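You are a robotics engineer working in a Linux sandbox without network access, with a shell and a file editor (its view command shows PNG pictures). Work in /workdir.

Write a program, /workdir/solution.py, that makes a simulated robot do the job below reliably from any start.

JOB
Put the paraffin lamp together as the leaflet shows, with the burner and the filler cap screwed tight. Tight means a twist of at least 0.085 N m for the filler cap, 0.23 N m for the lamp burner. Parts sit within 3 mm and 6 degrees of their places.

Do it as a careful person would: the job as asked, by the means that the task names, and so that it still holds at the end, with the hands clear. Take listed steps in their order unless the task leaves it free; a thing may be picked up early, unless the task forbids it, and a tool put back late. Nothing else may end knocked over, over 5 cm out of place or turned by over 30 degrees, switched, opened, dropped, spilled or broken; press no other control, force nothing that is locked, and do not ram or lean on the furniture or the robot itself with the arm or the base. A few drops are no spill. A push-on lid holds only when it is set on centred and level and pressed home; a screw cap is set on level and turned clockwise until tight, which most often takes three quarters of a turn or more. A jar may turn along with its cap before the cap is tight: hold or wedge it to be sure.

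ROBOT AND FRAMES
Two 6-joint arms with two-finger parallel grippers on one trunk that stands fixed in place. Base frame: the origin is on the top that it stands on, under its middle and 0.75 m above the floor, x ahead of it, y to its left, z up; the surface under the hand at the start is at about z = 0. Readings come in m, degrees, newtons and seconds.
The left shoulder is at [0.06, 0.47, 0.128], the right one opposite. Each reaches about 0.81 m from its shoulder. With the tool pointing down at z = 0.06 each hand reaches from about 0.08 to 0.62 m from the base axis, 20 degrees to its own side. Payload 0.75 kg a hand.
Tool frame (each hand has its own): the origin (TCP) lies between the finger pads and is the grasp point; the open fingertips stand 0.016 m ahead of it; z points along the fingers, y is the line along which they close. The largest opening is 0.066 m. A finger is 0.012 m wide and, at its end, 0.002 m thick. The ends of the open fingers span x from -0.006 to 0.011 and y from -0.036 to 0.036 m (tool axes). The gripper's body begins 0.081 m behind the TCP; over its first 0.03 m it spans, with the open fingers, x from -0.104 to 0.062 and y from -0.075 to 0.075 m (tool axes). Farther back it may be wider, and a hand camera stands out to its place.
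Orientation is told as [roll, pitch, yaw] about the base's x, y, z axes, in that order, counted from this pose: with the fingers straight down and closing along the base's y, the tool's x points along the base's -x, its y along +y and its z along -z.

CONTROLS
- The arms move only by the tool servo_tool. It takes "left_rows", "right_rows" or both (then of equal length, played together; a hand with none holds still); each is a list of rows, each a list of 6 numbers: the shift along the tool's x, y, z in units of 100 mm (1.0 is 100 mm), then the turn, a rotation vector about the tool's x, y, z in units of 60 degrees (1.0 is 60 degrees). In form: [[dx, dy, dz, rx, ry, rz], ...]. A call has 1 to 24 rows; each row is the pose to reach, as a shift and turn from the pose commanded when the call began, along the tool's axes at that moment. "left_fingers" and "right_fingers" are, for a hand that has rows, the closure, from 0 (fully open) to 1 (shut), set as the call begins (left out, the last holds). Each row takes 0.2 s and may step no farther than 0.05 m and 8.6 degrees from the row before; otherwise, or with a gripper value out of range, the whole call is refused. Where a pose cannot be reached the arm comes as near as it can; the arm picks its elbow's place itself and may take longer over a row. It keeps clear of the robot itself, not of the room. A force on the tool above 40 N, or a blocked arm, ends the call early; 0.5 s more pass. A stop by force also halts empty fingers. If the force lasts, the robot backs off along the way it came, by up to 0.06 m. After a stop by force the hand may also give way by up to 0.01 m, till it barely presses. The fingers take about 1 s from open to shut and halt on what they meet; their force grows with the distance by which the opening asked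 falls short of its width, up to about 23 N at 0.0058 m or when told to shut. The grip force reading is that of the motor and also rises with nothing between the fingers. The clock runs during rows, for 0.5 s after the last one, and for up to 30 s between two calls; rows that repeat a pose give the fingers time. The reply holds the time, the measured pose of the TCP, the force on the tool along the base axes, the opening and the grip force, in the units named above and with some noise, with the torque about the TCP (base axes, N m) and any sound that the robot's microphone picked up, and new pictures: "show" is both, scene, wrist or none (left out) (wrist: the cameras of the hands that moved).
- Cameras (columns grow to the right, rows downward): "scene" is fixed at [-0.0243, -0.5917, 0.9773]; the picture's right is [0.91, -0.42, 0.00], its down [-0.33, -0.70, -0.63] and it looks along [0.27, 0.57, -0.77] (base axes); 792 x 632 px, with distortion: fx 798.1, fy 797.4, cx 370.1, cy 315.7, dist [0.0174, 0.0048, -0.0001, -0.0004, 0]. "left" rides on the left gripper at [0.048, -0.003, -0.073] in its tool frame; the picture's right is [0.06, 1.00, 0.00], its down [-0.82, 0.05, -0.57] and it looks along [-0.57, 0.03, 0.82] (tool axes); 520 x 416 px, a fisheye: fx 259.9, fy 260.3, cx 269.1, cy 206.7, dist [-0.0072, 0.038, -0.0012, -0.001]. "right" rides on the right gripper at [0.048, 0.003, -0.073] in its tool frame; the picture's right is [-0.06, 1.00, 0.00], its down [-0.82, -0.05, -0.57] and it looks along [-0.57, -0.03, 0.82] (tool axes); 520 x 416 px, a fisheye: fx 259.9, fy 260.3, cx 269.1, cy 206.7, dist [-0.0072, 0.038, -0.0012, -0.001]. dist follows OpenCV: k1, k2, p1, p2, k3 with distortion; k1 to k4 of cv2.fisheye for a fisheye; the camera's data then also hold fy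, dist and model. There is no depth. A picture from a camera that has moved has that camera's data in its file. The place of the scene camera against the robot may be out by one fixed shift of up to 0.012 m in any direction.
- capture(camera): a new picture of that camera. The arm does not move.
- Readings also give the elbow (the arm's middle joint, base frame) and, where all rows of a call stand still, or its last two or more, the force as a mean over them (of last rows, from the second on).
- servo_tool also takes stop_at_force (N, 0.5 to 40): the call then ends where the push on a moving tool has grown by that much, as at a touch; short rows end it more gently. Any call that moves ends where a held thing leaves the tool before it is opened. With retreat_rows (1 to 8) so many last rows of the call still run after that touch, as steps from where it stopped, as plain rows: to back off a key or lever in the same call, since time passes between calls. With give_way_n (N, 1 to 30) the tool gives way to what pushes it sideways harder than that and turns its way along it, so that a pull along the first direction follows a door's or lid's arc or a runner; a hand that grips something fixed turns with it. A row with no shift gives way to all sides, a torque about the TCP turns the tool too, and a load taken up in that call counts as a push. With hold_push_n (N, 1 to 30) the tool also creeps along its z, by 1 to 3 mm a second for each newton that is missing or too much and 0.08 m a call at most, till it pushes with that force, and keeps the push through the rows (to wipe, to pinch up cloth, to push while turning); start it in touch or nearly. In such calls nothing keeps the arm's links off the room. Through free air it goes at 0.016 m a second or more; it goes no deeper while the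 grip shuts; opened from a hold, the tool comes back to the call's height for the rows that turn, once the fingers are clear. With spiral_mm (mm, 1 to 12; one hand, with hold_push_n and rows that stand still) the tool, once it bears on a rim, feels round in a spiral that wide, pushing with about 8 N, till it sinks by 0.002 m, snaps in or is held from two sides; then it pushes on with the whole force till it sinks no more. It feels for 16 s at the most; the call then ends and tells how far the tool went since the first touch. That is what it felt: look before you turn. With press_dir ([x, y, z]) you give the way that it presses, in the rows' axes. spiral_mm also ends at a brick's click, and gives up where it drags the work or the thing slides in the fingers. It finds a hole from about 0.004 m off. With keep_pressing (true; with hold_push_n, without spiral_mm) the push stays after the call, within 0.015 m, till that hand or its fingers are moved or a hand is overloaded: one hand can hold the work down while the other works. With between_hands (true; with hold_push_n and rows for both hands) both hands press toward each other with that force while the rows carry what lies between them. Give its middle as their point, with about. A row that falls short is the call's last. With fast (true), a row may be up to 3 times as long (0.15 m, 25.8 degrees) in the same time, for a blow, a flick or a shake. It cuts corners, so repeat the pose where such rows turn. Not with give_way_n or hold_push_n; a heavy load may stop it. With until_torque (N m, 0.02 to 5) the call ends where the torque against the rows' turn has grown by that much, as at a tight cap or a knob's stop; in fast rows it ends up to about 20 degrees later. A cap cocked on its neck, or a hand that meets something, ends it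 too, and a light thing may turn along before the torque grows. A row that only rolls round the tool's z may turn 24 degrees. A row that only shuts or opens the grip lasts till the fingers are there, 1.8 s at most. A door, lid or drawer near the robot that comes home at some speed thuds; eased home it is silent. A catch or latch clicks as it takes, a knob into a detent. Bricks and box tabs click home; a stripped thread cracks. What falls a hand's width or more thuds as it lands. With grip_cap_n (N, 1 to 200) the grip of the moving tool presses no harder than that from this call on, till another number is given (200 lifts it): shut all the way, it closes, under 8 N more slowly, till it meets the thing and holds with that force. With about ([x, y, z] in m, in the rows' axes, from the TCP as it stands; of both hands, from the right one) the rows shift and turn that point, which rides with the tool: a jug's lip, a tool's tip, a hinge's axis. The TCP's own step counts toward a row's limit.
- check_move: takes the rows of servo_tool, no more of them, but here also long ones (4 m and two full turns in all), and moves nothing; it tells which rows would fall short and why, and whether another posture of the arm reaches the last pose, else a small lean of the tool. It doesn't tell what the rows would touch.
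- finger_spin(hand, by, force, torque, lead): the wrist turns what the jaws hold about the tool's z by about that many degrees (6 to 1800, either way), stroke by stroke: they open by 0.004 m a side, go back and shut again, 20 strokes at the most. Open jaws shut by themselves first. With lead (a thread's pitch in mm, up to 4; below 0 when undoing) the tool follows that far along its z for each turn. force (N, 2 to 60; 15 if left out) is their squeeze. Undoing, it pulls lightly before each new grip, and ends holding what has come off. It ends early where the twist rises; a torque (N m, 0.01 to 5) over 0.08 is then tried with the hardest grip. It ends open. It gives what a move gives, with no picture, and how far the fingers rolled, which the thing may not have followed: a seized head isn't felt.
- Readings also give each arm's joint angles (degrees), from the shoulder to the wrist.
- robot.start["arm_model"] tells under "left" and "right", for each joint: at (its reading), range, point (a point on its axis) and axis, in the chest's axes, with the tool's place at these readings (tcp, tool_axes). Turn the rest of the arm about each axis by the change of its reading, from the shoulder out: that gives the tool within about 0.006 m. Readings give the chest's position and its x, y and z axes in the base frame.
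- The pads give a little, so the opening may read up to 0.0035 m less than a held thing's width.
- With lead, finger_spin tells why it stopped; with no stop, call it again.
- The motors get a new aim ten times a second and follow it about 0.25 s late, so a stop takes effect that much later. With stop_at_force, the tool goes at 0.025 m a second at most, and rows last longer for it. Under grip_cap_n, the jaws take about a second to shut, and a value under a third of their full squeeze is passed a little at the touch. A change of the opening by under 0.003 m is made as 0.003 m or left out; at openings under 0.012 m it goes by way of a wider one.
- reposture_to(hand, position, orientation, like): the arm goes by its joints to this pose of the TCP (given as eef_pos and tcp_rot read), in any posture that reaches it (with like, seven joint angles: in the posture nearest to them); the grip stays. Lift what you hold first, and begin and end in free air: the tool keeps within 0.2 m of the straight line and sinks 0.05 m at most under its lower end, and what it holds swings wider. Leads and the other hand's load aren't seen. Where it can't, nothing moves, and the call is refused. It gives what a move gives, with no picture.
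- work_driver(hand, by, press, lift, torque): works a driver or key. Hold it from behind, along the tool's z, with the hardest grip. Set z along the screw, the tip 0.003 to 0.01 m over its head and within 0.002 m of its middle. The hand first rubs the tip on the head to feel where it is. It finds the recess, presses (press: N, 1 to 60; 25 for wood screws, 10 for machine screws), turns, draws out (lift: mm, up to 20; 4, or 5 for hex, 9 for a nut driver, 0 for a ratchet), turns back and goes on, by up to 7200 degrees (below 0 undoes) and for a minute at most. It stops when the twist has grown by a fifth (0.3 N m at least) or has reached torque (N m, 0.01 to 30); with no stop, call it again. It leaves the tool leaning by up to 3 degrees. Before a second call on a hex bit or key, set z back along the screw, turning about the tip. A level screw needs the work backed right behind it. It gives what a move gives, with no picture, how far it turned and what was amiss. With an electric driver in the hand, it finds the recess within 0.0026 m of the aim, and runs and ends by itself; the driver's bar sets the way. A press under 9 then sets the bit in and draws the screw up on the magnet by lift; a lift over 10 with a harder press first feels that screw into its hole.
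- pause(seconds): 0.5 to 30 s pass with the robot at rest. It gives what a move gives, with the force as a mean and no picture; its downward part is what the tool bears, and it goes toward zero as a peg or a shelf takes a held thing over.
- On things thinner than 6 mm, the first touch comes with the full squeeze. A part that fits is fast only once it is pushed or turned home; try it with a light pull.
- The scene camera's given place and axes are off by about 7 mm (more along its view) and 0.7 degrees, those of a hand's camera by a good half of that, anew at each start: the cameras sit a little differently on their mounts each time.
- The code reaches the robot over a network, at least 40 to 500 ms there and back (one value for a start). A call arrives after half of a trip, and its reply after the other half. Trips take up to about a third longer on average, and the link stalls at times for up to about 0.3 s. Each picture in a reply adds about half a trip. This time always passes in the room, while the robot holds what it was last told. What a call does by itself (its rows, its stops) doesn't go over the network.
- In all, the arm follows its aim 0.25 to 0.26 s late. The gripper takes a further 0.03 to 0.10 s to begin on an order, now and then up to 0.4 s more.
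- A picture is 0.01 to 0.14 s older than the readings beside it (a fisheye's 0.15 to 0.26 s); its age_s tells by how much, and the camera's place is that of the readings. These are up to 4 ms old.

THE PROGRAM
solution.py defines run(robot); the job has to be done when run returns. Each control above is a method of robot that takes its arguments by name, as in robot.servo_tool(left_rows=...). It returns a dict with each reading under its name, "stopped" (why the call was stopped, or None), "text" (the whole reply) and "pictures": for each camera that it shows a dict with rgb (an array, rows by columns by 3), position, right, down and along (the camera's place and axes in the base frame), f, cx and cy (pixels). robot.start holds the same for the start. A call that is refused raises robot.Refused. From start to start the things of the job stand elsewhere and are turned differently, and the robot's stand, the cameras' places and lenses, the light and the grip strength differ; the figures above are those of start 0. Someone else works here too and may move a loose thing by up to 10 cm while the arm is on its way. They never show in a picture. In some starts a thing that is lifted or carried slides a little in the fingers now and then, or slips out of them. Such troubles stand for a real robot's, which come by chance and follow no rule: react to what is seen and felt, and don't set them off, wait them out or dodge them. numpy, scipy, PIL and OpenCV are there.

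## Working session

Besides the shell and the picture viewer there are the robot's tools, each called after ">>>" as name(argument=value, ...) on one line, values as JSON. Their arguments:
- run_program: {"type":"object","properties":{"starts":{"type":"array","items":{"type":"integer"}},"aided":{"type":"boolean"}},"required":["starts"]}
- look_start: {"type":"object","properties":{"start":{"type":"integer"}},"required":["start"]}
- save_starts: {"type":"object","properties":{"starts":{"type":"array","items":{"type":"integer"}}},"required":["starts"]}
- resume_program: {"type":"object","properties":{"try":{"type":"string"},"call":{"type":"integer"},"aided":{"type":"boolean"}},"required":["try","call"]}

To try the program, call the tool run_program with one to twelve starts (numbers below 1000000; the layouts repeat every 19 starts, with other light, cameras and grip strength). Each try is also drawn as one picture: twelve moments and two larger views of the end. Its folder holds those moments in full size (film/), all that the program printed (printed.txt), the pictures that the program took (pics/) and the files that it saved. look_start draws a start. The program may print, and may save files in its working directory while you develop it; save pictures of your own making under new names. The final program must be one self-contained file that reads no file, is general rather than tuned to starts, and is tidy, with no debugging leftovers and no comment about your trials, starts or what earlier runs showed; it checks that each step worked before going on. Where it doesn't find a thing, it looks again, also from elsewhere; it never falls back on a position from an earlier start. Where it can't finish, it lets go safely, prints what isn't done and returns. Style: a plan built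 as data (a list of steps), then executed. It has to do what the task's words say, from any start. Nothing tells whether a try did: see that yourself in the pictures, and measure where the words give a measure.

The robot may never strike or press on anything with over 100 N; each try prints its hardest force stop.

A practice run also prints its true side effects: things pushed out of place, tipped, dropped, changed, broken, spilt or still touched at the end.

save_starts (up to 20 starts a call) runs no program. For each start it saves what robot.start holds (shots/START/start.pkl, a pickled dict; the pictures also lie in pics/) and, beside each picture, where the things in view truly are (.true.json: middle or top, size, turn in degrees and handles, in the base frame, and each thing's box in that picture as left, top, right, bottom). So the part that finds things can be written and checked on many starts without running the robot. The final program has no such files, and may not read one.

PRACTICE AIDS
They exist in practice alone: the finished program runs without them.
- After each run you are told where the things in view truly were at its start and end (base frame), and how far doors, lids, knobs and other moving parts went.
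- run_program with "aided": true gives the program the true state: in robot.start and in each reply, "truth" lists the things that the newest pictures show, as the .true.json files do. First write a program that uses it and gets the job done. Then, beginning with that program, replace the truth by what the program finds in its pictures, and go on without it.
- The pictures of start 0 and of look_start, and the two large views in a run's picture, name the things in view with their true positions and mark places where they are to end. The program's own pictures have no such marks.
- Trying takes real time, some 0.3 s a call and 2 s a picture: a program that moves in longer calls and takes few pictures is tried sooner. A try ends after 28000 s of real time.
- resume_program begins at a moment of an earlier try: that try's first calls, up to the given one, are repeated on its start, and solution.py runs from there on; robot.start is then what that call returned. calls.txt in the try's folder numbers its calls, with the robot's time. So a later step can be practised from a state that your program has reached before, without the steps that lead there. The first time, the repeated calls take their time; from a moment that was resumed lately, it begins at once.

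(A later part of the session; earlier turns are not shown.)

```bash
cd /workdir && cat src/55_parts* src/37_* src/45_*; cat dev/dbg.py; cat dev/lg.sh
```

```text
# ---------------------------------------------------------------- the parts, and how to hold them

Grip = namedtuple("Grip", "tool width cost")
PLAY = 12 * MM


@cache
def finger_points():
    """Points of the shut fingers, and the side to which each one opens."""
    points = [(side, solid.surface(6 * MM if solid.corners[:, 2].max() > 0 else 12 * MM)) for side, solid in FINGERS]
    return np.vstack([X for _, X in points]), np.concatenate([[side] * len(X) for side, X in points])


def fingers_at(opening):
    X, sides = finger_points()
    return X + np.outer(sides, EY * min(opening, WIDEST) / 2)


class Part(Body):
    """A loose thing, with the tilts (degrees) at which it can rest and the force (N) to hold it with.

    Its pinches, the best first, tell where the pads may lie: off its axis, above its foot, and how far apart (mm).
    """

    def __init__(self, name, solids, tilts, squeeze=0, pinches=()):
        super().__init__(name, solids)
        self.tilts, self.squeeze, self.pinches = tilts, squeeze, np.array(pinches) * MM

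    @cached_property
    def grips(self):
        """The tool's poses on the part at which only the pads touch it."""
        grips, solids = [], [(solid, Pose()) for solid in self.solids if isinstance(solid, Lathe)]
        for (rank, (aside, height, width)), lean in product(enumerate(self.pinches), np.arange(-180, 180, 11.25)):
            R = tool_axes(0, lean * DEG)
            tool = Pose([0, aside, height] - R @ PADS, R)
            shut = tool(fingers_at(width + 4 * MM))
            coming = np.vstack([backed(tool, way)(fingers_at(width + PLAY)) for way in np.arange(8) * 10 * MM])
            if gaps(shut, solids).min() > 0.8 * MM and gaps(coming, solids).min() > 1.5 * MM:
                grips.append(Grip(tool, width, 0.15 * rank + 0.25 * (lean / 45) ** 2))
        return grips


def make_parts():
    return {part.name: part for part in (
        Part("filler cap", CAP, (0, 90, 180), 21, [(0, 5.5, 24.4), (0, 8, 24.4)]),
        Part("wick", WICK, (0, 90, 180), 11, [(0, 40, 29.8), (0, 27, 29.8)]),
        Part("burner", BURNER, (0, 74, 108, 180), 22, [(0, 39.5, 57.6), (0, 42.5, 57.6), (0, 14, 50.6)]),
        Part("flame spreader", SPREADER, (0, 90, 180), 14, [(0, 26, 24)]),
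        Part("shade ring", RING, (0, 180), 200, [(65.8, 14, 10), (-65.8, 14, 10)]),
        Part("chimney", CHIMNEY, (0, 96, 180), 15, [(0, 112, 39.2), (0, 88, 39.2), (0, 44, 57.6), (0, 8, 50)]),
        Part("shade", SHADE, (0, 180), 200, [(0, 70, 59.6), (0, 72.5, 59.6)]))}


# ---------------------------------------------------------------- the shapes of the job's things

BOARD_TOP = 12 * MM
BOARD = [box((-150, 150), (-370, 370), (0, 12), "green")]
HOLDER = [tube("wood", 6.5, 12.5, 12, 24, at=(-81, -250, 0))]
LEAFLET = [Convex("white", [(x + back, y, z) for x, z in ((-94, 5), (57, 268)) for y in (-214, 214) for back in (0, 3)]),
           box((-96, 96), (-214, 214), (0, 4), "white")]
FONT = [Lathe("blue", [(0, 43), (16.7, 43), (34.6, 46.6), (55.3, 56.3), (65.4, 66.5), (70.2, 79.2), (71.1, 97),
                       (66.4, 108), (0, 108)]),
        Lathe("dark", [(0, 0), (63, 0), (63, 4.5), (44, 13), (25.4, 22.4), (16.7, 27.5), (16.7, 43), (0, 43)]),
        tube("brass", 17.4, 20.6, 108, 116), tube("brass", 6.4, 10.8, 108, 165),
        tube("brass", 4, 7.7, 108, 120.4, at=(52, 0, 0))]
CAP = [Lathe("brass", [(0, 11.3), (8.5, 11.3), (8.5, 0), (12.4, 0), (12.4, 13.2), (11.8, 14), (0, 14)])]
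WICK = [tube("white", 11.8, 14.7, 20, 53.1), tube("brass", 12.3, 15, 0, 20)]
BURNER = [Lathe("brass", [(16.1, 13), (17.8, 9.4), (22.3, 9.4), (22.3, 0), (25.3, 0), (25.3, 31), (34, 31), (34, 34),
                          (28.9, 34), (28.9, 50.1), (26.1, 50.1), (26.1, 34.5), (16.1, 34.5)])]
SPREADER = [Lathe("brass", [(0, 0), (4.5, 0), (5.7, 2.3), (5.7, 20.3), (12, 20.3), (12, 32.2), (10.6, 35.4), (0, 35.4)])]
RING = [Lathe("brass", [(60.6, 16.3), (71, 16.3), (71, 28.4), (68.7, 28.4), (68.7, 18.5), (60.6, 18.5)]),
        tube("brass", 30, 34.4, 0, 11.3),
        *(Convex("brass", np.array([(x, y, z + up) for x, z in ((34, 6), (61, 15)) for y in (-2.5, 2.5)
                                    for up in (0, 3)]) @ rz(turn * DEG).T) for turn in (30, 150, 270))]
CHIMNEY = [Lathe("glass", [(23.3, 0), (25.1, 0), (25.7, 23), (28.7, 35.5), (29.1, 45), (28.9, 54), (24.9, 66),
                           (20.1, 80.5), (19.9, 136), (17.8, 136), (18, 80), (26.8, 54), (26.8, 35), (23.3, 23)])]
SHADE = [Lathe("white", [(63.3, 0), (65.8, 0), (66.1, 13.5), (63.7, 28.4), (56.7, 44.1), (45.8, 55.7), (36.2, 61.4),
                         (29.8, 64.1), (29.8, 80), (26.6, 80), (26.6, 61.8), (42, 54), (54.5, 42), (61, 27)])]


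# ---------------------------------------------------------------- estimating poses

def spread(shift, turn, about=(0, 0, 0)):
    """Covariance of a pose that may shift (mm) and turn (degrees) about a point (from its origin)."""
    root = carried(np.diag(np.r_[np.ones(3) * shift * MM, np.ones(3) * turn * DEG]), -np.array(about, float))
    return root @ root.T


class Belief:
    """The joint uncertainty of some states, kept up to date with pictures (an iterated Kalman filter)."""

    def __init__(self):
        self.slots, self.P = {}, np.zeros((0, 0))
        self.random = np.random.default_rng(0)

    def reset(self, item, covariance):
        if item not in self.slots:
            self.slots[item] = slice(len(self.P), len(self.P) + len(covariance))
            self.P = np.pad(self.P, (0, len(covariance)))
        slot = self.slots[item]
        self.P[slot], self.P[:, slot] = 0, 0
        self.P[slot, slot] = covariance

    def loosen(self, item, covariance):
        self.P[self.slots[item], self.slots[item]] += covariance

    def fade(self, arm, keep):
        """Forget a share of the errors that hold only near one posture."""
        at = np.r_[self.slots[arm]][arm.PASSING]
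        self.P[at] *= keep
        self.P[:, at] *= keep
        self.P[at, at] += (1 - keep ** 2) * arm.SPREAD[arm.PASSING] ** 2
        arm.state[arm.PASSING] *= keep

    def stacked(self, links):
        J = np.zeros((6, len(self.P)))
        for item, block in links.items():
            if item in self.slots:
                J[:, self.slots[item]] = block
        return J

    def move(self, step):
        for item, slot in self.slots.items():
            item.nudge(step[slot])

    def search(self, outlines, root):
        """The likeliest of the states within the uncertainty, by particles that move to ever sharper edges."""
        flows = [outline.locate(self) @ root for outline in outlines]
        normal = np.vstack([np.einsum("ni,nij->nj", o.normal, flow) for o, flow in zip(outlines, flows)])
        _, size, ways = np.linalg.svd(normal / np.sqrt(len(normal)), full_matrices=False)
        size, ways = size[size > 0.5], ways[size > 0.5]
        if not len(size):
            return np.zeros(len(root))
        flows = [flow @ ways.T for flow in flows]
        z, top = self.random.normal(0, 1.3, (500, len(size))), int(np.clip(np.log2(size[0] / 2.5), 0, 3))
        z[0] = 0
        for level in np.repeat(np.arange(top, -1, -1), 4):
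            merit = sum(o.merit(o.uv + (flow @ z.T).transpose(2, 0, 1), level) for o, flow in zip(outlines, flows))
            best = z[np.argsort(np.square(z).sum(1) / 2 - 120 * merit / len(normal))[:24]]
            jump = np.minimum(0.8, 1.5 * 2 ** level / size) * self.random.uniform(0.1, 1, (240, 1))
            z = np.vstack([best, np.repeat(best, 10, 0) + jump * self.random.normal(size=jump.shape)])
        return best[0] @ ways

    def fit(self, views, body, others=(), least=0.3):
        """Move the states till the body's edges lie on those of the pictures.

        Returns the share of its edges that were found, or None if too few are in sight; under the
        share `least`, nothing changes. `length` is then how many pixels of edge were looked for.
        """
        def outlines(gap):
            found = [Outline(view, body, others, gap) for view in views]
            return [outline for outline in found if len(outline.X) * outline.gap > 25]

        before = {item: item.state for item in self.slots}
        root = np.linalg.cholesky(self.P + 1e-13 * np.eye(len(self.P)))
        lines, support = outlines(4.0), None
        if lines:
            z = self.search(lines, root)
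            self.move(root @ z)
            lines = outlines(2.5)
        for sigma in (2.5, 1.8, 1.3, 1.0, 0.9, 0.9) if lines else ():
            H, pull, found = np.eye(len(z)), -z, []
            for line in lines:
                flow = line.locate(self)
                A = np.einsum("ni,nij->nj", line.normal, flow) @ root
                offset, weight = line.nearest(sigma)
                found.append(weight.sum() * line.gap)
                weight = weight * min(line.gap / 12, 25 / (weight.sum() + 1)) / (0.4 ** 2 + (0.2 * MM * line.scale) ** 2)
                H, pull = H + A.T @ (A * weight[:, None]), pull + A.T @ (weight * offset)
            step = np.linalg.solve(H, pull)
            self.move(root @ step)
            self.length = sum(len(line.X) * line.gap for line in lines)
            z, support = z + step, sum(found) / self.length
        if support is not None and support >= least:
            self.P = root @ np.linalg.solve(H, root.T)
        else:
            for item, state in before.items():
                item.state = state
        return support


# ================================================================ DEBUG (not part of the final program)
import time, pickle, os, resource
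np.set_printoptions(precision=1, suppress=True, linewidth=200)
DBG = dict(n=0, t0=time.time(), truth={}, room=None, calls=0, tag='')
TRUE = {'font': 'lamp font', 'filler cap': 'filler cap', 'wick': 'round wick', 'burner': 'lamp burner', 'flame spreader': 'flame spreader', 'shade ring': 'shade ring', 'chimney': 'lamp chimney', 'shade': 'opal lamp shade', 'board': 'lamp board', 'leaflet': 'paraffin lamp leaflet'}
def say(*a): print('[%d c%d %.0fs]' % (time.time() - DBG['t0'], DBG['calls'], DBG['room'].arms[0].reply['clock'] if DBG['room'] else 0), *a, flush=True)
def _draw(im, uv, col):
    for a in uv:
        if np.isfinite(a).all() and abs(a).max() < 3000: cv2.circle(im, (int(((a[0] + .5) * 1.5 - .5) * 16), int(((a[1] + .5) * 1.5 - .5) * 16)), 9, col, -1, cv2.LINE_AA, 4)
def _over(v, bodies, others):
    im = cv2.resize(np.uint8(255 * (np.clip(v.rgb[..., ::-1] - 12, 0, 255) / 255) ** .75), None, fx=1.5, fy=1.5, interpolation=cv2.INTER_CUBIC)
    for b in bodies:
        o = Outline(v, b, others, 3)
        if len(o.X):
            o.locate(Belief()); e, w = o.nearest(1.); _draw(im, o.uv[w > .3], (0, 255, 0)); _draw(im, o.uv[w <= .3], (0, 0, 255))
    return im[::-1, ::-1].copy() if v.fisheye else cv2.resize(im, (780, 624))
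def _save(views, bodies, tag):
    os.makedirs('ov', exist_ok=True); DBG['n'] += 1
    cv2.imwrite('ov/%03d_%s.jpg' % (DBG['n'], tag.replace(' ', '_')), np.hstack([_over(v, bodies, DBG['room'].things()) for v in views]))
    return DBG['n']
def _terr(b):
    t, r = DBG['truth'].get(TRUE.get(b.name)), DBG['room']
    if not t or not b.state or 'lamp board' not in DBG['truth']: return ''
    c = b.pose(b.middle if b.name != 'font' else [0, 0, .0825])
    return 'terr %s tilt %.0f/%s' % ((c - t['centre'] - (r.board.pose.p - DBG['truth']['lamp board']['centre']) * [1, 1, 0]) * 1e3, angle(b.pose.z, EZ) / DEG, '%s yaw %s' % (t.get('tilt'), t.get('yaw', t.get('turn'))))
def _wrap(cls, name, after=None, before=None):
    f = getattr(cls, name)
    def g(self, *a, **k):
        if before: before(self, *a, **k)
        r = f(self, *a, **k)
        if after: after(self, r, *a, **k)
        return r
    setattr(cls, name, g)
class _Spy:
    """Logs all replies; with REPLAY=(folder, n) the first n replies come from that log."""
    def __init__(s, r):
        s._r = r; s.start = r.start; s.Refused = r.Refused; s.old = []
        if REPLAY:
            with open(REPLAY[0] + '/replies.pkl', 'rb') as f:
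                s.start = pickle.load(f)
                try:
                    while len(s.old) < REPLAY[1]: s.old.append(f.tell()); pickle.load(f)
                except EOFError: pass
            s.f = open(REPLAY[0] + '/replies.pkl', 'rb')
        s.log = open('replies.pkl', 'wb'); pickle.dump(s.start, s.log)
        DBG['truth'].update({t['name']: t for t in s.start.get('truth') or []})
    def __getattr__(s, n):
        def f(**k):
            if DBG['calls'] < len(s.old):
                s.f.seek(s.old[DBG['calls']]); n0, k0, r = pickle.load(s.f)
                if n0 != n or k0.keys() != k.keys(): say('DIVERGED', n0, n); raise SystemExit
            else:
                try: r = getattr(s._r, n)(**k)
                except s.Refused as e: r = str(e)
            DBG['calls'] += 1; pickle.dump((n, k, r), s.log); s.log.flush()
            if isinstance(r, str): raise s.Refused(r)
            DBG['truth'].update({t['name']: t for t in r.get('truth') or []})
            if r.get('stopped'): say('STOPPED', n, r['stopped'])
            x = [l for l in r['text'].split('\n') if l and not l.startswith(('left_', 'right_', 'chest', 'clock', 'stopped')) and 'joints allow' not in l and n != 'capture']
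            if x: say('TEXT', n, x)
            return r
        return f
REPLAY = None
Fitter.PATIENCE = 3
_wrap(Room, '__init__', lambda s, r, *a: DBG.update(room=s))
def _fit(s, r, views, body, least=.3):
    DBG['sup'] = r
    if body.name == 'board': DBG.setdefault('bs', []).append(-1 if r is None else r)
_wrap(Room, 'fit', _fit)
def _located(s, r):
    say('LOCATED board', s.board.pose.p * 1e3, np.array(DBG.pop('bs', [])) * 10, 'mem', resource.getrusage(0).ru_maxrss // 1000)
    for b in [s.leaflet, s.lamp, *s.parts.values()]: print('    ', b.name, b.state and b.pose(b.middle) * 1e3, _terr(b))
_wrap(Room, 'locate', _located)
def _assigned(s, r, wanted):
    if len(wanted) > 1 or wanted and wanted[0].name not in ('leaflet', 'font'):
        V = list(s.tints); os.makedirs('ov', exist_ok=True); DBG['n'] += 1
        P = [cv2.resize(_over(v, s.known + [s.board], s.known), (520, 416)) for v in V]; P += [0 * P[0]] * (-len(P) % 4)
        cv2.imwrite('ov/%03d_survey.jpg' % DBG['n'], np.vstack([np.hstack(P[i:i + 4]) for i in range(0, len(P), 4)]))
_wrap(Evidence, 'assign', _assigned)
_see = Fitter.see
def see(s, views, body, shift, turn):
    p = body.pose
    try: _see(s, views, body, shift, turn)
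    finally:
        n = _save(views, [b for b in {body, s.lamp} if b.state], body.name) if body is not s.lamp or (DBG['sup'] or 0) < .3 else 0
        d = p.to(body.pose)
        say('  see', body.name, '#%d' % n, 'sup %.2f' % (DBG['sup'] or -1), 'moved', d[:3] * 1e3, '%.1f' % (angle(p.z, body.pose.z) / DEG), _terr(body))
Fitter.see = see
_wrap(Fitter, 'misfit', lambda s, r, st, p, h: say('  misfit at', h, np.array(r), s.seat(st, h).local(p.pose.p)[:2] * 1e3))
_wrap(Planner, 'first_carry', lambda s, c, a, b: say('CARRY', s.part.name, c.arm.side, 'grip z %.0f beta %.0f' % (c.grip.tool(PADS)[2] * 1e3, np.arctan2(c.grip.tool.z[0], -c.grip.tool.z[2]) / DEG), 'direct %.1f' % s.carry(a, b)[0], 'to seat' if c.site is b else 'to rest %s %s' % (c.site.pose.p * 1e3, c.site.pose.z), 'q', c.arm.solve(c.taking) / DEG, c.arm.solve(c.leaving) / DEG), lambda s, a, b: say('plan', s.part.name))
_wrap(Arm, 'relax', lambda s, r: DBG.get('tw') and say('  TW', *DBG.pop('tw')))
_wrap(Arm, 'shut', lambda s, r, f: say('  shut', s.side, s.opening * 1e3, s.reply[s.side + '_gripper_force']))
_wrap(Arm, 'settle', lambda s, r, g, *a: say('  settled', s.pose.to(g)[:3] * 1e3, '%.1f' % (norm(s.pose.to(g)[3:]) / DEG)))
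_wrap(Arm, 'roll', lambda s, r, t: t > 0 and DBG.setdefault('tw', []).append('%.0f:%.2f' % (t / DEG, r)))
_wrap(Space, 'route', lambda s, r, *a: len(r) > 1 and say('  route', s.arm.side, len(r)))
_wrap(Fitter, 'watch', lambda s, r, a, p, t: say('WATCH', r[1] and ((r[1].camera.pose.p - t) * 1e3, r[1].q / DEG), 'own', (a.camera.pose.p - t) * 1e3))
_wrap(Fitter, 'stroke', lambda s, r, *a: say('STROKE', r[0].side, 5 * len(r[1]) - 5))
_wrap(Fitter, 'join', lambda s, r, p: say('JOINED', p.name, *[(t['centre'], t['tilt'], t['yaw']) for t in (DBG['truth'].get(TRUE[p.name]), DBG['truth'].get('lamp font')) if t]))
_wrap(Fitter, 'let_go', None, lambda s: say('LET GO'))
_run = run
def run(robot):
    import sys
    out = sys.stdout; sys.stdout = open('log.txt', 'w')
    try: _run(_Spy(robot))
    finally:
        sys.stdout.flush(); sys.stdout = out
        print(''.join(l[:150] for l in open('log.txt') if not l.startswith(('[', ' '))))
    say('END mem', resource.getrusage(0).ru_maxrss // 1000, 'cpu %.0f' % time.process_time())
#!/bin/sh
# dev/lg.sh RUN from-regex n
grep -v "settled\|see font" /workdir/runs/$1/log.txt | sed 's/terr//; s/filler cap/cap/; s/flame //; s/^\[[0-9]* /[/; s/  */ /g; s/\[ /[/g; s/array//g' | grep -m1 -A$3 "$2" | cut -c1-${4:-150}
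```

```bash
cd /workdir && cat src/10_* src/20_* src/40_*
```

```text
from collections import namedtuple
from functools import cache, cached_property
from itertools import pairwise, product

import cv2
import numpy as np
from scipy import ndimage as ndi
from scipy.spatial import ConvexHull
from scipy.spatial.transform import Rotation

MM = 1e-3
DEG = np.pi / 180
EX, EY, EZ = np.eye(3)
DOWN = np.diag([-1.0, 1.0, -1.0])


# ---------------------------------------------------------------- geometry

def norm(v):
    return np.sqrt(np.square(v).sum(-1))


def unit(v):
    v = np.asarray(v, float)
    return v / (norm(v)[..., None] + 1e-12)


def wrap(a):
    return (a + np.pi) % (2 * np.pi) - np.pi


def rx(a):
    c, s = np.cos(a), np.sin(a)
    return np.array([[1, 0, 0], [0, c, -s], [0, s, c]])


def ry(a):
    c, s = np.cos(a), np.sin(a)
    return np.array([[c, 0, s], [0, 1, 0], [-s, 0, c]])


def rz(a):
    c, s = np.cos(a), np.sin(a)
    return np.array([[c, -s, 0], [s, c, 0], [0, 0, 1]])


def exp(v):
    return cv2.Rodrigues(np.array(v, float))[0]


def log(R):
    return Rotation.from_matrix(R).as_rotvec()


def swing(a, b):
    """The least rotation that turns direction a into direction b."""
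    a, b = unit(a), unit(b)
    axis = np.cross(a, b)
    if norm(axis) < 1e-9:
        axis = np.cross(a, EX if abs(a[0]) < 0.9 else EY) * 1e-9
    return exp(unit(axis * 1e6) * np.arctan2(norm(axis), a @ b))


def angle(a, b):
    return np.arccos(np.clip(unit(a) @ unit(b), -1, 1))


class Pose:
    """A rigid transform: position p and axes R."""

    def __init__(self, p=(0, 0, 0), R=None):
        self.p = np.array(p, float)
        self.R = np.eye(3) if R is None else np.array(R, float)

    def __mul__(self, other):
        return Pose(self.p + self.R @ other.p, self.R @ other.R)

    def __call__(self, points):
        return np.asarray(points, float) @ self.R.T + self.p

    @property
    def z(self):
        return self.R[:, 2]

    def inv(self):
        return Pose(-self.R.T @ self.p, self.R.T)

    def local(self, points):
        return (np.asarray(points, float) - self.p) @ self.R

    def shifted(self, d):
        return Pose(self.p + d, self.R)

    def nudged(self, d):
        """Shifted by d[:3] and turned about its origin by d[3:], in the outer axes."""
        return Pose(self.p + d[:3], exp(d[3:]) @ self.R)

    def to(self, other):
        return np.r_[other.p - self.p, log(other.R @ self.R.T)]


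def aligned(pose, target):
    """The pose moved onto the target's origin and z axis, with the least turn."""
    return Pose(target.p, swing(pose.z, target.z) @ pose.R)


def backed(tool, way):
    return tool.shifted(-tool.z * way)


def carried(J, lever):
    """Shifts and turns (the columns of J) as they move a point at the end of a lever."""
    return np.vstack([J[:3] + np.cross(J[3:].T, lever).T, J[3:]])


def tool_axes(heading, lean=0.0, spin=0.0):
    """Fingers leaning from straight down toward a heading, then rolled about themselves."""
    return rz(heading) @ ry(-lean) @ DOWN @ rz(spin)


# ---------------------------------------------------------------- arm kinematics

UPPER_ARM = np.array([0.05955, 0.0, 0.3])
FOREARM, HAND = 0.3, 0.1997
LOW = np.array([-170, -98, 28, -168, 14, -170]) * DEG
HIGH = np.array([170, 66, 172, 168, 122, 170]) * DEG


class Kinematics:
    """One arm as it is read, and as it truly stands once its errors are estimated.

    The state holds the errors: 6 joint offsets, the base's shift (3) and tilt (2), 4 sags
    under gravity, 4 link lengths, and a shift (3) and turn (3) of the tool that hold only
    near the present posture.
    """

    SPREAD = np.r_[np.array([1.5, 1.2, 1.2, 2, 2, 3.5]) * DEG, 6 * MM, 6 * MM, 3 * MM, 0.3 * DEG, 0.3 * DEG,
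                   np.array([0.08, 0.12, 0.4, 0.4]) * DEG, [0.7 * MM] * 4, [0.6 * MM] * 3, [0.15 * DEG] * 3]
    PASSING = slice(19, 25)

    def __init__(self, shoulder, signs):
        self.shoulder, self.signs = shoulder, signs
        self.state, self.q = np.zeros(len(self.SPREAD)), np.zeros(6)

    def nudge(self, step):
        self.state = self.state + step

    def chain(self, q, e=np.zeros(len(SPREAD))):
        """The tool's pose, and a point on and the direction of each joint's axis."""
        q = q * self.signs
        A = rx(e[9]) @ ry(e[10]) @ rz(q[0])
        B = A @ ry(q[1])
        C = B @ ry(q[2])
        D = C @ rz(q[3])
        E = D @ ry(q[4])
        base = self.shoulder + e[6:9]
        elbow = base + B @ (UPPER_ARM + [e[15], 0, e[16]])
        wrist = elbow + C[:, 2] * (FOREARM + e[17])
        axes = np.array([A[:, 2], B[:, 1], C[:, 1], D[:, 2], E[:, 1], E[:, 2]])
        return (Pose(wrist + E[:, 2] * (HAND + e[18]), E @ rz(q[5])),
                np.array([base, base, elbow, wrist, wrist, wrist]), axes * self.signs[:, None])

    def read(self, q):
        return self.chain(q)[0]

    def gravity(self, q):
        """Rough torque of the arm's weight on each joint."""
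        tool, at, axes = self.chain(q)
        torque = np.zeros(6)
        for mass, centre, last in ((0.8, (at[1] + at[2]) / 2, 2), (0.75, (at[2] + at[3]) / 2, 3),
                                   (1.0, (at[3] + tool.p) / 2, 6)):
            arm = centre - at[:last]
            torque[:last] += 9.81 * mass * (arm[:, 0] * axes[:last, 1] - arm[:, 1] * axes[:last, 0])
        return torque

    def true_chain(self, q):
        e = self.state
        tool, at, axes = self.chain(q + e[:6] + np.r_[0, e[11:15], 0] * self.gravity(q), e)
        return tool.nudged(e[self.PASSING]), at, axes

    def tool(self, q):
        return self.true_chain(q)[0]

    @property
    def pose(self):
        return self.tool(self.q)

    def motion(self):
        """The tool's true pose, and how it shifts and turns with each error."""
        tool, at, axes = self.true_chain(self.q)
        J = np.zeros((6, len(self.state)))
        J[:3, :6], J[3:, :6] = np.cross(axes, tool.p - at).T, axes.T
        J[:3, 6:9] = np.eye(3)
        J[:3, 9:11], J[3:, 9:11] = np.cross([EX, EY], tool.p - at[0]).T, np.eye(3)[:, :2]
        J[:, 11:15] = J[:, 1:5] * self.gravity(self.q)[1:5]
        link = rz(self.q[0] * self.signs[0]) @ ry(self.q[1])
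        J[:3, 15:19] = np.c_[link[:, 0], link[:, 2], unit(at[3] - at[2]), tool.z]
        J[:, self.PASSING] = np.eye(6)
        return tool, {self: J}

    def solve_read(self, pose):
        """Joint readings at which the tool reads as this pose, or None."""
        w = pose.p - pose.z * HAND - self.shoulder
        reach, upper = np.hypot(w[0], w[1]), norm(UPPER_ARM)
        c = (w @ w - upper ** 2 - FOREARM ** 2) / (2 * upper * FOREARM)
        if abs(c) >= 1:
            return None
        bend, crank = np.arccos(c), np.arctan2(UPPER_ARM[0], UPPER_ARM[2])
        q0 = np.arctan2(w[1], w[0])
        q1 = np.arctan2(reach, w[2]) - crank - np.arctan2(FOREARM * np.sin(bend), upper + FOREARM * c)
        M = (rz(q0) @ ry(q1 + bend + crank)).T @ pose.R
        return np.array([q0, q1, bend + crank, np.arctan2(M[1, 2], M[0, 2]), np.arccos(np.clip(M[2, 2], -1, 1)),
                         np.arctan2(M[2, 1], -M[2, 0])]) * self.signs

    def solve(self, pose, slack=0.0):
        """Joint readings that truly put the tool at this pose, or None beyond the limits."""
        q = self.solve_read(pose)
        for _ in range(4):
            if q is None:
                return None
            tool = self.tool(q)
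            if norm(tool.p - pose.p) + 0.1 * np.abs(tool.R - pose.R).max() < 0.05 * MM:
                break
            q = self.solve_read(pose * tool.inv() * self.read(q))
        if q is None or np.any(q < LOW - slack) or np.any(q > HIGH + slack):
            return None
        return q


# ---------------------------------------------------------------- bodies and pictures

class Body:
    """Some solids; the state is their pose on a parent: an arm, another body, or the room (None)."""

    def __init__(self, name, solids, state=None, parent=None):
        self.name, self.solids, self.state, self.parent = name, solids, state, parent
        self.round = all(isinstance(solid, Lathe) for solid in solids[:1])

    @property
    def points(self):
        return np.vstack([cloud(solid) for solid in self.solids])

    @property
    def probes(self):
        """A few points of the surface, and their tints."""
        tints = np.concatenate([[solid.tint] * len(cloud(solid)) for solid in self.solids])
        some = np.random.default_rng(0).choice(len(tints), 90)
        return self.points[some], tints[some]

    @property
    def middle(self):
        return EZ * self.points[:, 2].max() / 2

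    def at(self, pose):
        return Body(self.name, self.solids, pose)

    def nudge(self, step):
        self.state = self.state and self.state.nudged(step)

    @property
    def pose(self):
        return self.parent.pose * self.state if self.parent else self.state

    def motion(self):
        """The pose, and how it shifts and turns with each state on which it depends."""
        outer, links = self.parent.motion() if self.parent else (Pose(), {})
        pose = outer * self.state
        links = {item: carried(J, pose.p - outer.p) for item, J in links.items()}
        return pose, {**links, self: np.kron(np.eye(2), outer.R)}


def placed(bodies):
    return [(solid, pose) for body in bodies for pose in [body.pose] for solid in body.solids]


@cache
def cloud(solid):
    return solid.surface(np.clip(solid.size / 9, 4 * MM, 14 * MM))


def gaps(X, solids):
    """How far each point is from the nearest of some placed solids."""
    return np.min([np.ones(len(X))] + [solid.distance(pose.local(X)) for solid, pose in solids], 0)


def camera_pose(picture):
    u, _, v = np.linalg.svd(np.array([picture["right"], picture["down"], picture["along"]]).T)
    return Pose(picture["position"], u @ v)


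def sample(image, uv):
    """Bilinear values of an image at pixels (rows, columns, 2)."""
    return cv2.remap(image, uv.astype(np.float32), None, cv2.INTER_LINEAR, borderMode=cv2.BORDER_REPLICATE)


def blur(image, width):
    return cv2.GaussianBlur(image, (0, 0), width)


class View:
    """A picture with its lens, its camera, and the robot's solids that screen parts of it."""

    TONES = np.float32([[0.25, 0.25, 0.25], [-1, 1, 0], [0, -0.7, 0.7]])
    TURNS = 8

    def __init__(self, picture, camera):
        self.camera, self.riders = camera, []
        self.f = np.array([picture["f"], picture.get("fy", picture["f"])])
        self.c = np.array([picture["cx"], picture["cy"]])
        self.k = np.r_[picture.get("dist", []), np.zeros(5)]
        self.fisheye = picture.get("model") == "fisheye"
        self.rgb = blur(np.float32(picture["rgb"]), 0.8) + 12
        self.size = np.array(self.rgb.shape[1::-1])
        self.gx, self.gy = (cv2.Sobel(self.rgb, -1, x, 1 - x, scale=1 / 8) for x in (1, 0))
        self.fields = {}

    def screen(self, solids):
        back = self.camera.pose.inv()
        self.riders = [(solid, back * pose) for solid, pose in solids]

    @property
    def screens(self):
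        camera = self.camera.pose
        return [(solid, camera * pose) for solid, pose in self.riders]

    def freeze(self):
        self.camera = Body("camera", [], self.camera.pose)

    def pixels(self, Y):
        """Where points given in the camera's axes appear."""
        k = self.k
        if self.fisheye:
            r = np.hypot(Y[..., 0], Y[..., 1]) + 1e-12
            t = np.minimum(np.arctan2(r, Y[..., 2]), 1.6)
            u = t * t
            gain = t * (1 + u * (k[0] + u * (k[1] + u * (k[2] + u * k[3])))) / r
            return Y[..., :2] * gain[..., None] * self.f + self.c
        x, y = (Y[..., i] / np.maximum(Y[..., 2], 1e-3) for i in (0, 1))
        u = np.minimum(x * x + y * y, 2)
        gain = 1 + u * (k[0] + u * (k[1] + u * k[4]))
        return np.stack([x * gain + 2 * k[2] * x * y + k[3] * (u + 2 * x * x),
                         y * gain + k[2] * (u + 2 * y * y) + 2 * k[3] * x * y], -1) * self.f + self.c

    def project(self, X):
        return self.pixels(self.camera.pose.local(X))

    def rays(self, uv):
        d, k = (np.asarray(uv, float) - self.c) / self.f, self.k
        r = norm(d) + 1e-12
        t = np.linspace(0, 1.5, 400)
        if self.fisheye:
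            t = np.interp(r, t * np.polyval([k[3], k[2], k[1], k[0], 1], t * t), t)
        else:
            t = np.arctan(np.interp(r, t * np.polyval([k[4], k[1], k[0], 1], t * t), t))
        return np.concatenate([d * (np.sin(t) / r)[..., None], np.cos(t)[..., None]], -1) @ self.camera.pose.R.T

    def covers(self, uv, rim=3):
        inside = np.all((uv > rim) & (uv < self.size - 1 - rim), -1)
        return inside & (norm((uv - self.c) / self.f) < 1.08)

    def index(self, X):
        """The numbers of the pixels on which these points appear; 0 outside the picture."""
        uv = self.project(X)
        return np.int32((np.rint(uv) @ [1, self.size[0]]) * self.covers(uv))

    def depth(self, rays, solids):
        """How far each ray from the camera goes before it meets one of these placed solids."""
        eye, far = self.camera.pose.p, np.full(len(rays), np.inf)
        for solid, pose in solids:
            to = pose(solid.middle) - eye
            near = np.flatnonzero(rays @ to > np.sqrt(max(to @ to - (solid.size + 3 * MM) ** 2, 0)) - 0.05 * solid.size)
            if len(near):
                far[near] = np.minimum(far[near], solid.hit(pose.local(eye), rays[near] @ pose.R))
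        return far

    def mask(self, solids):
        """The pixels that these placed solids cover."""
        uv = grid((1, 1), 3, (self.size + 2) // 3)
        hit = np.isfinite(self.depth(self.rays(uv).reshape(-1, 3), solids)).reshape(uv.shape[:2]).T
        return hit.repeat(3, 0).repeat(3, 1)[:self.size[1], :self.size[0]]

    def sees(self, X, solids):
        """Which points are in the picture and hidden neither by the robot nor by these solids."""
        seen = self.covers(self.project(X))
        to = X[seen] - self.camera.pose.p
        seen[seen] = self.depth(unit(to), self.screens + solids) > norm(to) - 1.5 * MM
        return seen

    def field(self, green, level):
        """For each pixel and direction of a normal, how much edge lies within about 2 ** level pixels."""
        if (green, level) not in self.fields:
            if level:
                wide = cv2.dilate(self.field(green, level - 1), np.ones((3, 3)))
                self.fields[green, level] = cv2.pyrDown(wide)
            else:
                self.fields[green, level] = np.dstack([self.ridges(green, turn * np.pi / self.TURNS)
                                                       for turn in range(self.TURNS * (1 + green))])
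        return self.fields[green, level]

    def ridges(self, green, turn):
        if "tones" not in self.fields:
            self.fields["tones"] = [cv2.transform(g / blur(self.rgb, 2), self.TONES) for g in (self.gx, self.gy)]
        (gx, gy), c, s = self.fields["tones"], float(np.cos(turn)), float(np.sin(turn))
        across, along = contrast(gx * c + gy * s, green), contrast(gy * c - gx * s, False)
        edge = np.maximum(across - along * (0.3 if green else 0.8), 0)
        edge = np.maximum(edge - blur(edge, 3) - 0.002, 0)
        return np.uint8(255 * edge / (edge + 0.015))


def contrast(change, green):
    """The size of a change of tones; for a green thing, only that of leaving green."""
    return np.maximum(-change[..., 1], 0) if green else np.sqrt(np.einsum("...i,...i", change, change))


class Outline:
    """The edges of a body that one view can see."""

    def __init__(self, view, body, others, gap=3.0):
        self.view, self.body = view, body
        self.green = body.solids[0].tint == "green"
        self.faint = 0.004 if body.solids[0].tint == "glass" else 0.01
        pose = body.pose
        eye = pose.local(view.camera.pose.p)
        self.scale = view.f[0] / max(norm(eye - body.solids[0].middle), 0.05)
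        self.gap = max(gap, body.solids[0].size * self.scale / 70)
        X, T = (np.vstack(a) for a in zip(*(solid.edges(eye, self.gap / self.scale) for solid in body.solids)))
        shortening = norm(np.cross(T, unit(X - eye)))
        kept = np.diff(np.floor(np.cumsum(shortening)), prepend=0) > 0
        kept[kept] = view.sees(pose(X[kept]), placed([body] + [other for other in others if other is not body]))
        self.X, self.T = X[kept], T[kept]

    def locate(self, belief):
        """Project the edges, and tell how their pixels move with the belief's states."""
        (pose, moves), (camera, turns) = self.body.motion(), self.view.camera.motion()
        X = pose(self.X)
        self.uv = self.view.pixels(camera.local(X))
        slope = (self.view.pixels(camera.local(X[:, None] + np.eye(3) * 1e-5)) - self.uv[:, None]) * 1e5
        self.along = unit(np.einsum("ni,nij->nj", self.T @ pose.R.T, slope))
        self.normal = self.along[:, ::-1] * [1, -1]
        slope = slope.transpose(0, 2, 1)
        shift = belief.stacked(moves) - carried(belief.stacked(turns), pose.p - camera.p)
        return np.concatenate([slope, np.cross((X - pose.p)[:, None], slope)], 2) @ shift

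    def merit(self, uv, level):
        """How much edge lies under the points, for each set of their pixels."""
        field = self.view.field(self.green, level)
        turn = np.rint(np.arctan2(self.normal[:, 1], self.normal[:, 0]) * View.TURNS / np.pi).astype(int)
        u, v = np.clip(np.rint(uv / 2 ** level), 0, np.array(field.shape[1::-1]) - 1).astype(int).T
        return field[v, u, turn[:, None] % field.shape[2]].sum(0) / 255

    def nearest(self, sigma):
        """For each point, the offset of the likeliest edge along its normal, and its weight."""
        view, steps = self.view, np.arange(-10, 10.1) / 2
        uv = self.uv[:, None] + self.normal[:, None] * steps[:, None]
        level = sample(view.rgb, uv).mean(1, keepdims=True)
        gx, gy = (sample(g, uv) / level @ View.TONES.T for g in (view.gx, view.gy))
        across, along = (contrast(gx * d[:, :1, None] + gy * d[:, 1:, None], green)
                         for d, green in ((self.normal, self.green), (self.along, False)))
        a, b, c = across[:, :-2], across[:, 1:-1], across[:, 2:]
        clear = np.clip(b - along[:, 1:-1] * (0.4 if self.green else 1.2) - self.faint / 2, 0, None)
        merit = ((b >= a) & (b > c)) * np.sqrt(clear) * np.exp(-(steps[1:-1] / sigma) ** 2 / 4.5)
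        at = np.arange(len(b)), merit.argmax(1)
        offset = steps[1:-1][at[1]] + 0.25 * (a - c)[at] / np.minimum((a - 2 * b + c)[at], -1e-9)
        return offset, (merit[at] > 0) * np.minimum(clear[at] / (3 * self.faint), 1) / (1 + (offset / sigma) ** 2) ** 2
```

```bash
cd /workdir && cat src/50_*; ls runs; df -h /workdir | tail -1
```

```text
# ---------------------------------------------------------------- finding things

def grid(corner, cell, shape):
    return np.stack(np.meshgrid(*map(np.arange, shape), indexing="ij"), -1) * cell + corner


def find_board(views):
    """The board's rough pose: where its rectangle best covers the green of the pictures."""
    X = grid((-0.1, -0.7, BOARD_TOP), 0.01, (100, 150, 1))[:, :, 0]
    green, count = 0, 1e-3
    for view in views:
        rgb, seen = sample(view.rgb, view.project(X)), view.sees(X.reshape(-1, 3), []).reshape(X.shape[:2])
        green, count = green + seen * np.clip(np.log(rgb[..., 1] / rgb[..., 0]) / 0.15 - 0.3, -1, 1), count + seen
    around, best = grid((-0.45, -0.45, BOARD_TOP / 2), 0.01, (91, 91, 1)).reshape(-1, 3), []
    for turn in np.arange(-90, 90, 3) * DEG:
        away = BOARD[0].distance(around @ rz(turn)).reshape(91, 91)
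        match = cv2.filter2D(green / count, -1, np.where(away < 0, 1.0, -1.0 * (away < 0.04)), borderType=0)
        best.append((match.max(), Pose(X.reshape(-1, 3)[match.argmax()] * [1, 1, 0], rz(turn))))
    return max(best, key=lambda found: found[0])[1]


def ground(board, X):
    """The height of what lies under these points: board or table."""
    return BOARD_TOP * (BOARD[0].distance(board.pose.local(X * [1, 1, 0] + EZ * BOARD_TOP / 2)) < 0)


def set_down(body, R, over, board):
    """The body's pose with these axes, resting with its middle over a point."""
    pose = Pose(over - R @ body.middle, R)
    X = pose(body.points)
    return pose.shifted(EZ * (ground(board, X) - X[:, 2]).max())


def resting(body, board, shift):
    """How a loose body may differ from its pose: freely along the ground, and in tilt at the board's edge."""
    pose = body.pose
    level = np.ptp(ground(board, pose(body.points))) == 0 and pose(body.points)[:, 2].min() < BOARD_TOP + 3 * MM
    tilt = np.clip(angle(pose.z, EZ * np.sign(pose.z[2] + 1e-9)) / DEG, 0.5, 2.5) if level else 2 * shift
    return spread([shift, shift, 0.5 if level else shift / 2], [tilt, tilt, 2.5 * shift], pose.R @ body.middle)


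def ramp(value, low, high):
    return np.float32(np.clip((value - low) / (high - low), 0, 1))


def tint_maps(view, board):
    """How well each pixel matches each tint, judged against the colours of the board and the table."""
    X = grid((-0.23, -0.45, BOARD_TOP / 2), 0.02, (24, 46, 1)).reshape(-1, 3)
    away, X = BOARD[0].distance(X), board.pose(X)
    seen, tones = view.sees(X, []), np.diff(np.log(view.rgb))
    zones = seen & (away < 0), seen & (away > 0.02)
    if min(zone.sum() for zone in zones) < 25:
        return None
    green, wood = (np.median(sample(tones, view.project(X[zone])[None])[0], 0) for zone in zones)
    span = max(green[0] - wood[0], 0.1)
    pale = (green[0] - tones[..., 0]) / span
    blue = tones[..., 1] - green[1] + np.clip(green[1] - wood[1], 0.1 * span, 0.7 * span) * pale
    over = view.mask(placed([board]))
    odd = np.maximum(ndi.binary_erosion(over, iterations=4) * pale, ~ndi.binary_dilation(over, iterations=4) * (1 - pale))
    grey, warm = (blue + 0.2 * odd) * ramp(blue, -0.07, -0.03) * ramp(blue, 0.25, 0.21), ramp(pale, 0.6, 0.9)
    return {"plain": ramp(np.abs(blue), 0.1, 0.04) * ramp(odd, 0.45, 0.2), "blue": ramp(blue, 0.18, 0.22),
            "white": ramp(grey, 0.05, 0.09), "dark": ramp(grey, 0.05, 0.09), "glass": ramp(grey, 0.03, 0.07),
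            "brass": np.maximum(ramp(blue, -0.07, -0.11), 0.6 * warm * ramp(odd, 0.5, 0.8) * ramp(blue, 0.04, 0))}


def votes(maps, tint):
    """For each pixel, from 1 where it shows the tint to -1 where it shows table or board."""
    return (maps[tint] - (1 - maps[tint]) * (0.2 + 0.8 * maps["plain"])).ravel()


def colours(view, maps, body, others):
    """The votes of the pixels on which the body should show."""
    X, tints = body.probes
    X = body.pose(X)
    seen, at = view.sees(X, placed({body, *others})), view.index(X)
    return np.concatenate([votes(maps, tint)[at[seen & (tints == tint)]] for tint in set(tints)])


class Clutter:
    """Whatever else lies on the table, as low columns up to the first height that a picture sees through."""

    CORNER, CELL, SHAPE = np.array([-0.06, -0.7, 0.005]), 0.01, (90, 140, 9)

    def __init__(self, heights):
        solid = np.arange(30) < heights[..., None]
        solid[0, 0, 0] = True
        self.table = (ndi.distance_transform_edt(~solid) - ndi.distance_transform_edt(solid)) * self.CELL

    def distance(self, X):
        return ndi.map_coordinates(self.table, ((X - self.CORNER) / self.CELL).T, order=1, mode="nearest")


class Evidence:
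    """What some pictures tell about the space over the table."""

    CORNER, CELL, SHAPE = np.array([-0.06, -0.52, 0.0025]), 5 * MM, (164, 228, 30)
    SURE = 3.5

    def __init__(self, views, board, known):
        self.board, self.known = board, []
        self.tints = {view: maps for view in views for maps in [tint_maps(view, board)] if maps}
        self.cells = {view: view.index(grid(self.CORNER, self.CELL, self.SHAPE)) for view in self.tints}
        self.open = {view: np.ones(view.size[::-1], bool) for view in self.tints}
        self.places = grid(self.CORNER, self.CELL, self.SHAPE[:2] + (1,)).reshape(-1, 3)
        self.on_board = ground(board, self.places).reshape(self.SHAPE[:2]) > 0
        for view in self.tints:
            self.cover(view, view.screens)
        for body in known:
            self.explain(body)

    def cover(self, view, solids):
        self.open[view] &= ~ndi.binary_dilation(view.mask(solids), iterations=3)
        self.open[view][0, 0] = False

    def explain(self, body):
        self.known.append(body)
        for view in self.tints:
            self.cover(view, placed([body]))

    def volume(self, tint):
        total, count = 0, 1.0
        for view, at in self.cells.items():
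            free = self.open[view].ravel()
            total, count = total + (votes(self.tints[view], tint) * free)[at], count + free[at]
        return np.pad((total / count).transpose(2, 0, 1), ((0, 1), (50, 50), (50, 50)))

    def clutter(self):
        X, through, blocked = grid(Clutter.CORNER, Clutter.CELL, Clutter.SHAPE), 0, 0
        for view, maps in self.tints.items():
            at, plain = view.index(X), ndi.binary_opening(maps["plain"] > 0.8, iterations=3)
            through = through + (plain & self.open[view]).ravel()[at]
            blocked = blocked + (~plain & self.open[view]).ravel()[at]
        return Clutter(ndi.grey_opening(np.cumprod(through == 0, 2).sum(2) * (blocked[..., 0] > 1), 5))

    def fills(self, body, R, volumes):
        """For each place on the ground, how well the body with these axes fills its tints and no more."""
        X, tints = body.probes
        X = (X - body.middle) @ R.T
        floor = ((body.points - body.middle) @ R[2]).min()
        outer = X[ConvexHull(X[:, :2]).vertices]
        probes = [(tint, x, 1 / len(X)) for tint, x in zip(tints, X)]
        probes += [(body.solids[0].tint, x + 12 * MM * unit(x * [1, 1, 0]), -1 / len(outer)) for x in outer]
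        maps = np.zeros((2,) + self.SHAPE[:2], np.float32)
        for level in (0, 1):
            for tint, x, weight in probes:
                i, j, k = np.rint((x + EZ * (level * BOARD_TOP - floor - self.CORNER[2])) / self.CELL).astype(int)
                maps[level] += weight * volumes[tint][np.clip(k, 0, self.SHAPE[2]),
                                                      50 + i:50 + i + self.SHAPE[0], 50 + j:50 + j + self.SHAPE[1]]
        return np.where(self.on_board, maps[1], maps[0])

    def rims(self, body, R):
        """For each place on the ground, how well a circle shows where the standing body's top rim would be."""
        X = body.points @ R.T
        radius = norm(X[X[:, 2] > X[:, 2].max() - MM, :2]).max() / (self.CELL / 2)
        ring = grid((-36, -36), 1, (73, 73)) @ [1, 1j]
        ring = np.exp(-(np.abs(ring) - radius + 0.3) ** 2 + 2j * np.angle(ring)) / (11 * radius)
        plane, maps = grid(self.CORNER * [1, 1, 0], self.CELL / 2, (2 * self.SHAPE[0], 2 * self.SHAPE[1], 1))[:, :, 0], []
        for height in np.ptp(X[:, 2]) + np.array([0, BOARD_TOP]):
            total, count = 0, 1.0
            for view in self.tints:
                uv, seen = view.project(plane + EZ * height), self.open[view].ravel()[view.index(plane + EZ * height)]
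                gx, gy = np.gradient(sample(np.log(view.rgb) @ View.TONES.T, uv), axis=(0, 1))
                edge = np.square(gx + 1j * gy).sum(-1) * seen
                edge = edge / (np.abs(edge) + 0.015 ** 2)
                circle = cv2.filter2D(edge.real, -1, ring.real) + cv2.filter2D(edge.imag, -1, ring.imag)
                total, count = total + ndi.maximum_filter(circle, 2)[::2, ::2], count + seen[::2, ::2]
            maps.append(total / np.maximum(count, 4))
        return np.where(self.on_board, maps[1], maps[0])

    def peaks(self, scores):
        at = np.flatnonzero((scores == ndi.maximum_filter(scores, 7)) & (scores > max(0.1, scores.max() / 2)))
        return at[np.argsort(-scores.flat[at])][:5]

    def by_colour(self, body):
        """Poses at which the colours suggest the body, in one of the ways that it can rest."""
        volumes = {tint: self.volume(tint) for tint in {solid.tint for solid in body.solids}}
        for tilt in body.tilts:
            step = 360 if tilt % 180 == 0 and body.round else 15
            turns = [rz(heading * DEG) @ ry(tilt * DEG) for heading in range(0, 360, step)]
            maps = np.array([self.fills(body, R, volumes) for R in turns])
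            for at in self.peaks(maps.max(0)):
                R, place = turns[maps.reshape(len(turns), -1)[:, at].argmax()], self.places[at]
                pose = set_down(body, R, place, self.board)
                yield pose
                X = pose(body.points)
                off = ground(self.board, X) == 0
                if tilt % 180:
                    yield set_down(body, rz(np.pi) @ R, place, self.board)
                elif 0.3 < off.mean() < 1:
                    outward = unit((X[off].mean(0) - X[~off].mean(0)) * [1, 1, 0])
                    yield set_down(body, exp(np.cross(EZ, outward) * 18 * DEG) @ R, place, self.board)

    def by_rim(self, body):
        for R in (ry(tilt * DEG) for tilt in body.tilts if tilt % 180 == 0 and body.round):
            for at in self.peaks(self.rims(body, R)):
                yield set_down(body, R, self.places[at], self.board)

    def test(self, body, pose, shift):
        """Fit the body from this pose; returns how sure its edges and colours make it, and where it ends."""
        trial, belief = body.at(pose), Belief()
        belief.reset(trial, resting(trial, self.board, shift))
        support = belief.fit(list(self.tints), trial, self.known, 0)
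        if not support or np.mean(gaps(trial.pose(body.probes[0]), placed(self.known)) < 0) > 0.1:
            return 0, pose
        match = np.concatenate([[0]] + [colours(view, maps, trial, self.known) for view, maps in self.tints.items()])
        return (support - 0.18) * np.sqrt(belief.length) * np.clip(match.mean() + 0.5, 0, 1), trial.state

    def find(self, body):
        """How sure the body's likeliest pose is, and that pose."""
        def ranked(trials):
            return sorted(trials, key=lambda trial: -trial[0])

        shift = np.clip(body.solids[0].size / MM / 13, 4, 15)
        trials = [self.test(body, body.pose, 3) if body.state else (0, None)]
        if trials[0][0] > 1.5 * self.SURE:
            return trials[0]
        guesses = list(self.by_colour(body))
        trials = ranked(trials + [self.test(body, pose, shift) for pose in guesses])
        if trials[0][0] < 1.5 * self.SURE:
            trials = ranked(trials + [self.test(body, pose, 2 * shift) for pose in guesses]
                            + [self.test(body, pose, 4) for pose in self.by_rim(body)])
        again = [pose for _, pose in trials[:3] if pose]
        if again and abs(again[0].z[2]) > 0.8 and 180 in body.tilts:
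            again.append(again[0] * Pose(2 * body.middle, DOWN))
        return ranked(trials + [self.test(body, pose, 3) for pose in again])[0]

    def turn(self, body):
        """Turn the body about its axis till its solids off the axis lie on their edges."""
        sides = Body("sides", [s for s in body.solids if norm(s.middle[:2]) > 0.01])
        axial = Body("rest", [s for s in body.solids if s not in sides.solids], body.pose)

        def merit(pose):
            sides.state = pose
            outlines = [Outline(view, sides, self.known + [axial]) for view in self.tints]
            return sum(o.merit(o.uv[None], 0)[0] - 0.15 * len(o.X) for o in outlines if len(o.locate(Belief())))

        if sides.solids:
            turns = np.arange(0, 360, 4) * DEG
            body.state = max((body.pose * Pose(R=rz(turn)) for turn in turns), key=merit)
            body.state = self.test(body, body.state, 1)[1]

    def assign(self, wanted):
        """Place the wanted bodies, the surest first; those that aren't found are left without a pose."""
        found = {body: self.find(body) for body in wanted}
        while found and max(sure for sure, _ in found.values()) > self.SURE:
            body = max(found, key=lambda candidate: found[candidate][0])
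            body.state, body.parent = found.pop(body)[1], None
            self.turn(body)
            self.explain(body)
            for other, (sure, pose) in found.items():
                if sure > self.SURE and self.test(other, pose, 1)[0] < 0.7 * sure:
                    found[other] = self.find(other)
        if 0 < len(found) < len(wanted):
            return self.assign(list(found))
        for body in found:
            body.state = body.parent = None
002_start1
003_start0
004_start0
005_start0
006_start0
007_start0
008_start0
009_start0
010_start0
011_start0
012_start0
013_start0
014_start0
015_start0
016_start0
017_start0
017_start1
017_start2
017_start3
017_start4
017_start5
017_start6
017_start7
017_start8
017_start9
018_start10
018_start11
018_start12
018_start13
018_start14
018_start15
018_start16
018_start17
018_start18
019_start0
020_start0
021_start0
021_start1
021_start6
022_start1
/dev/vda        252G  3.4G   78G   5% /
```

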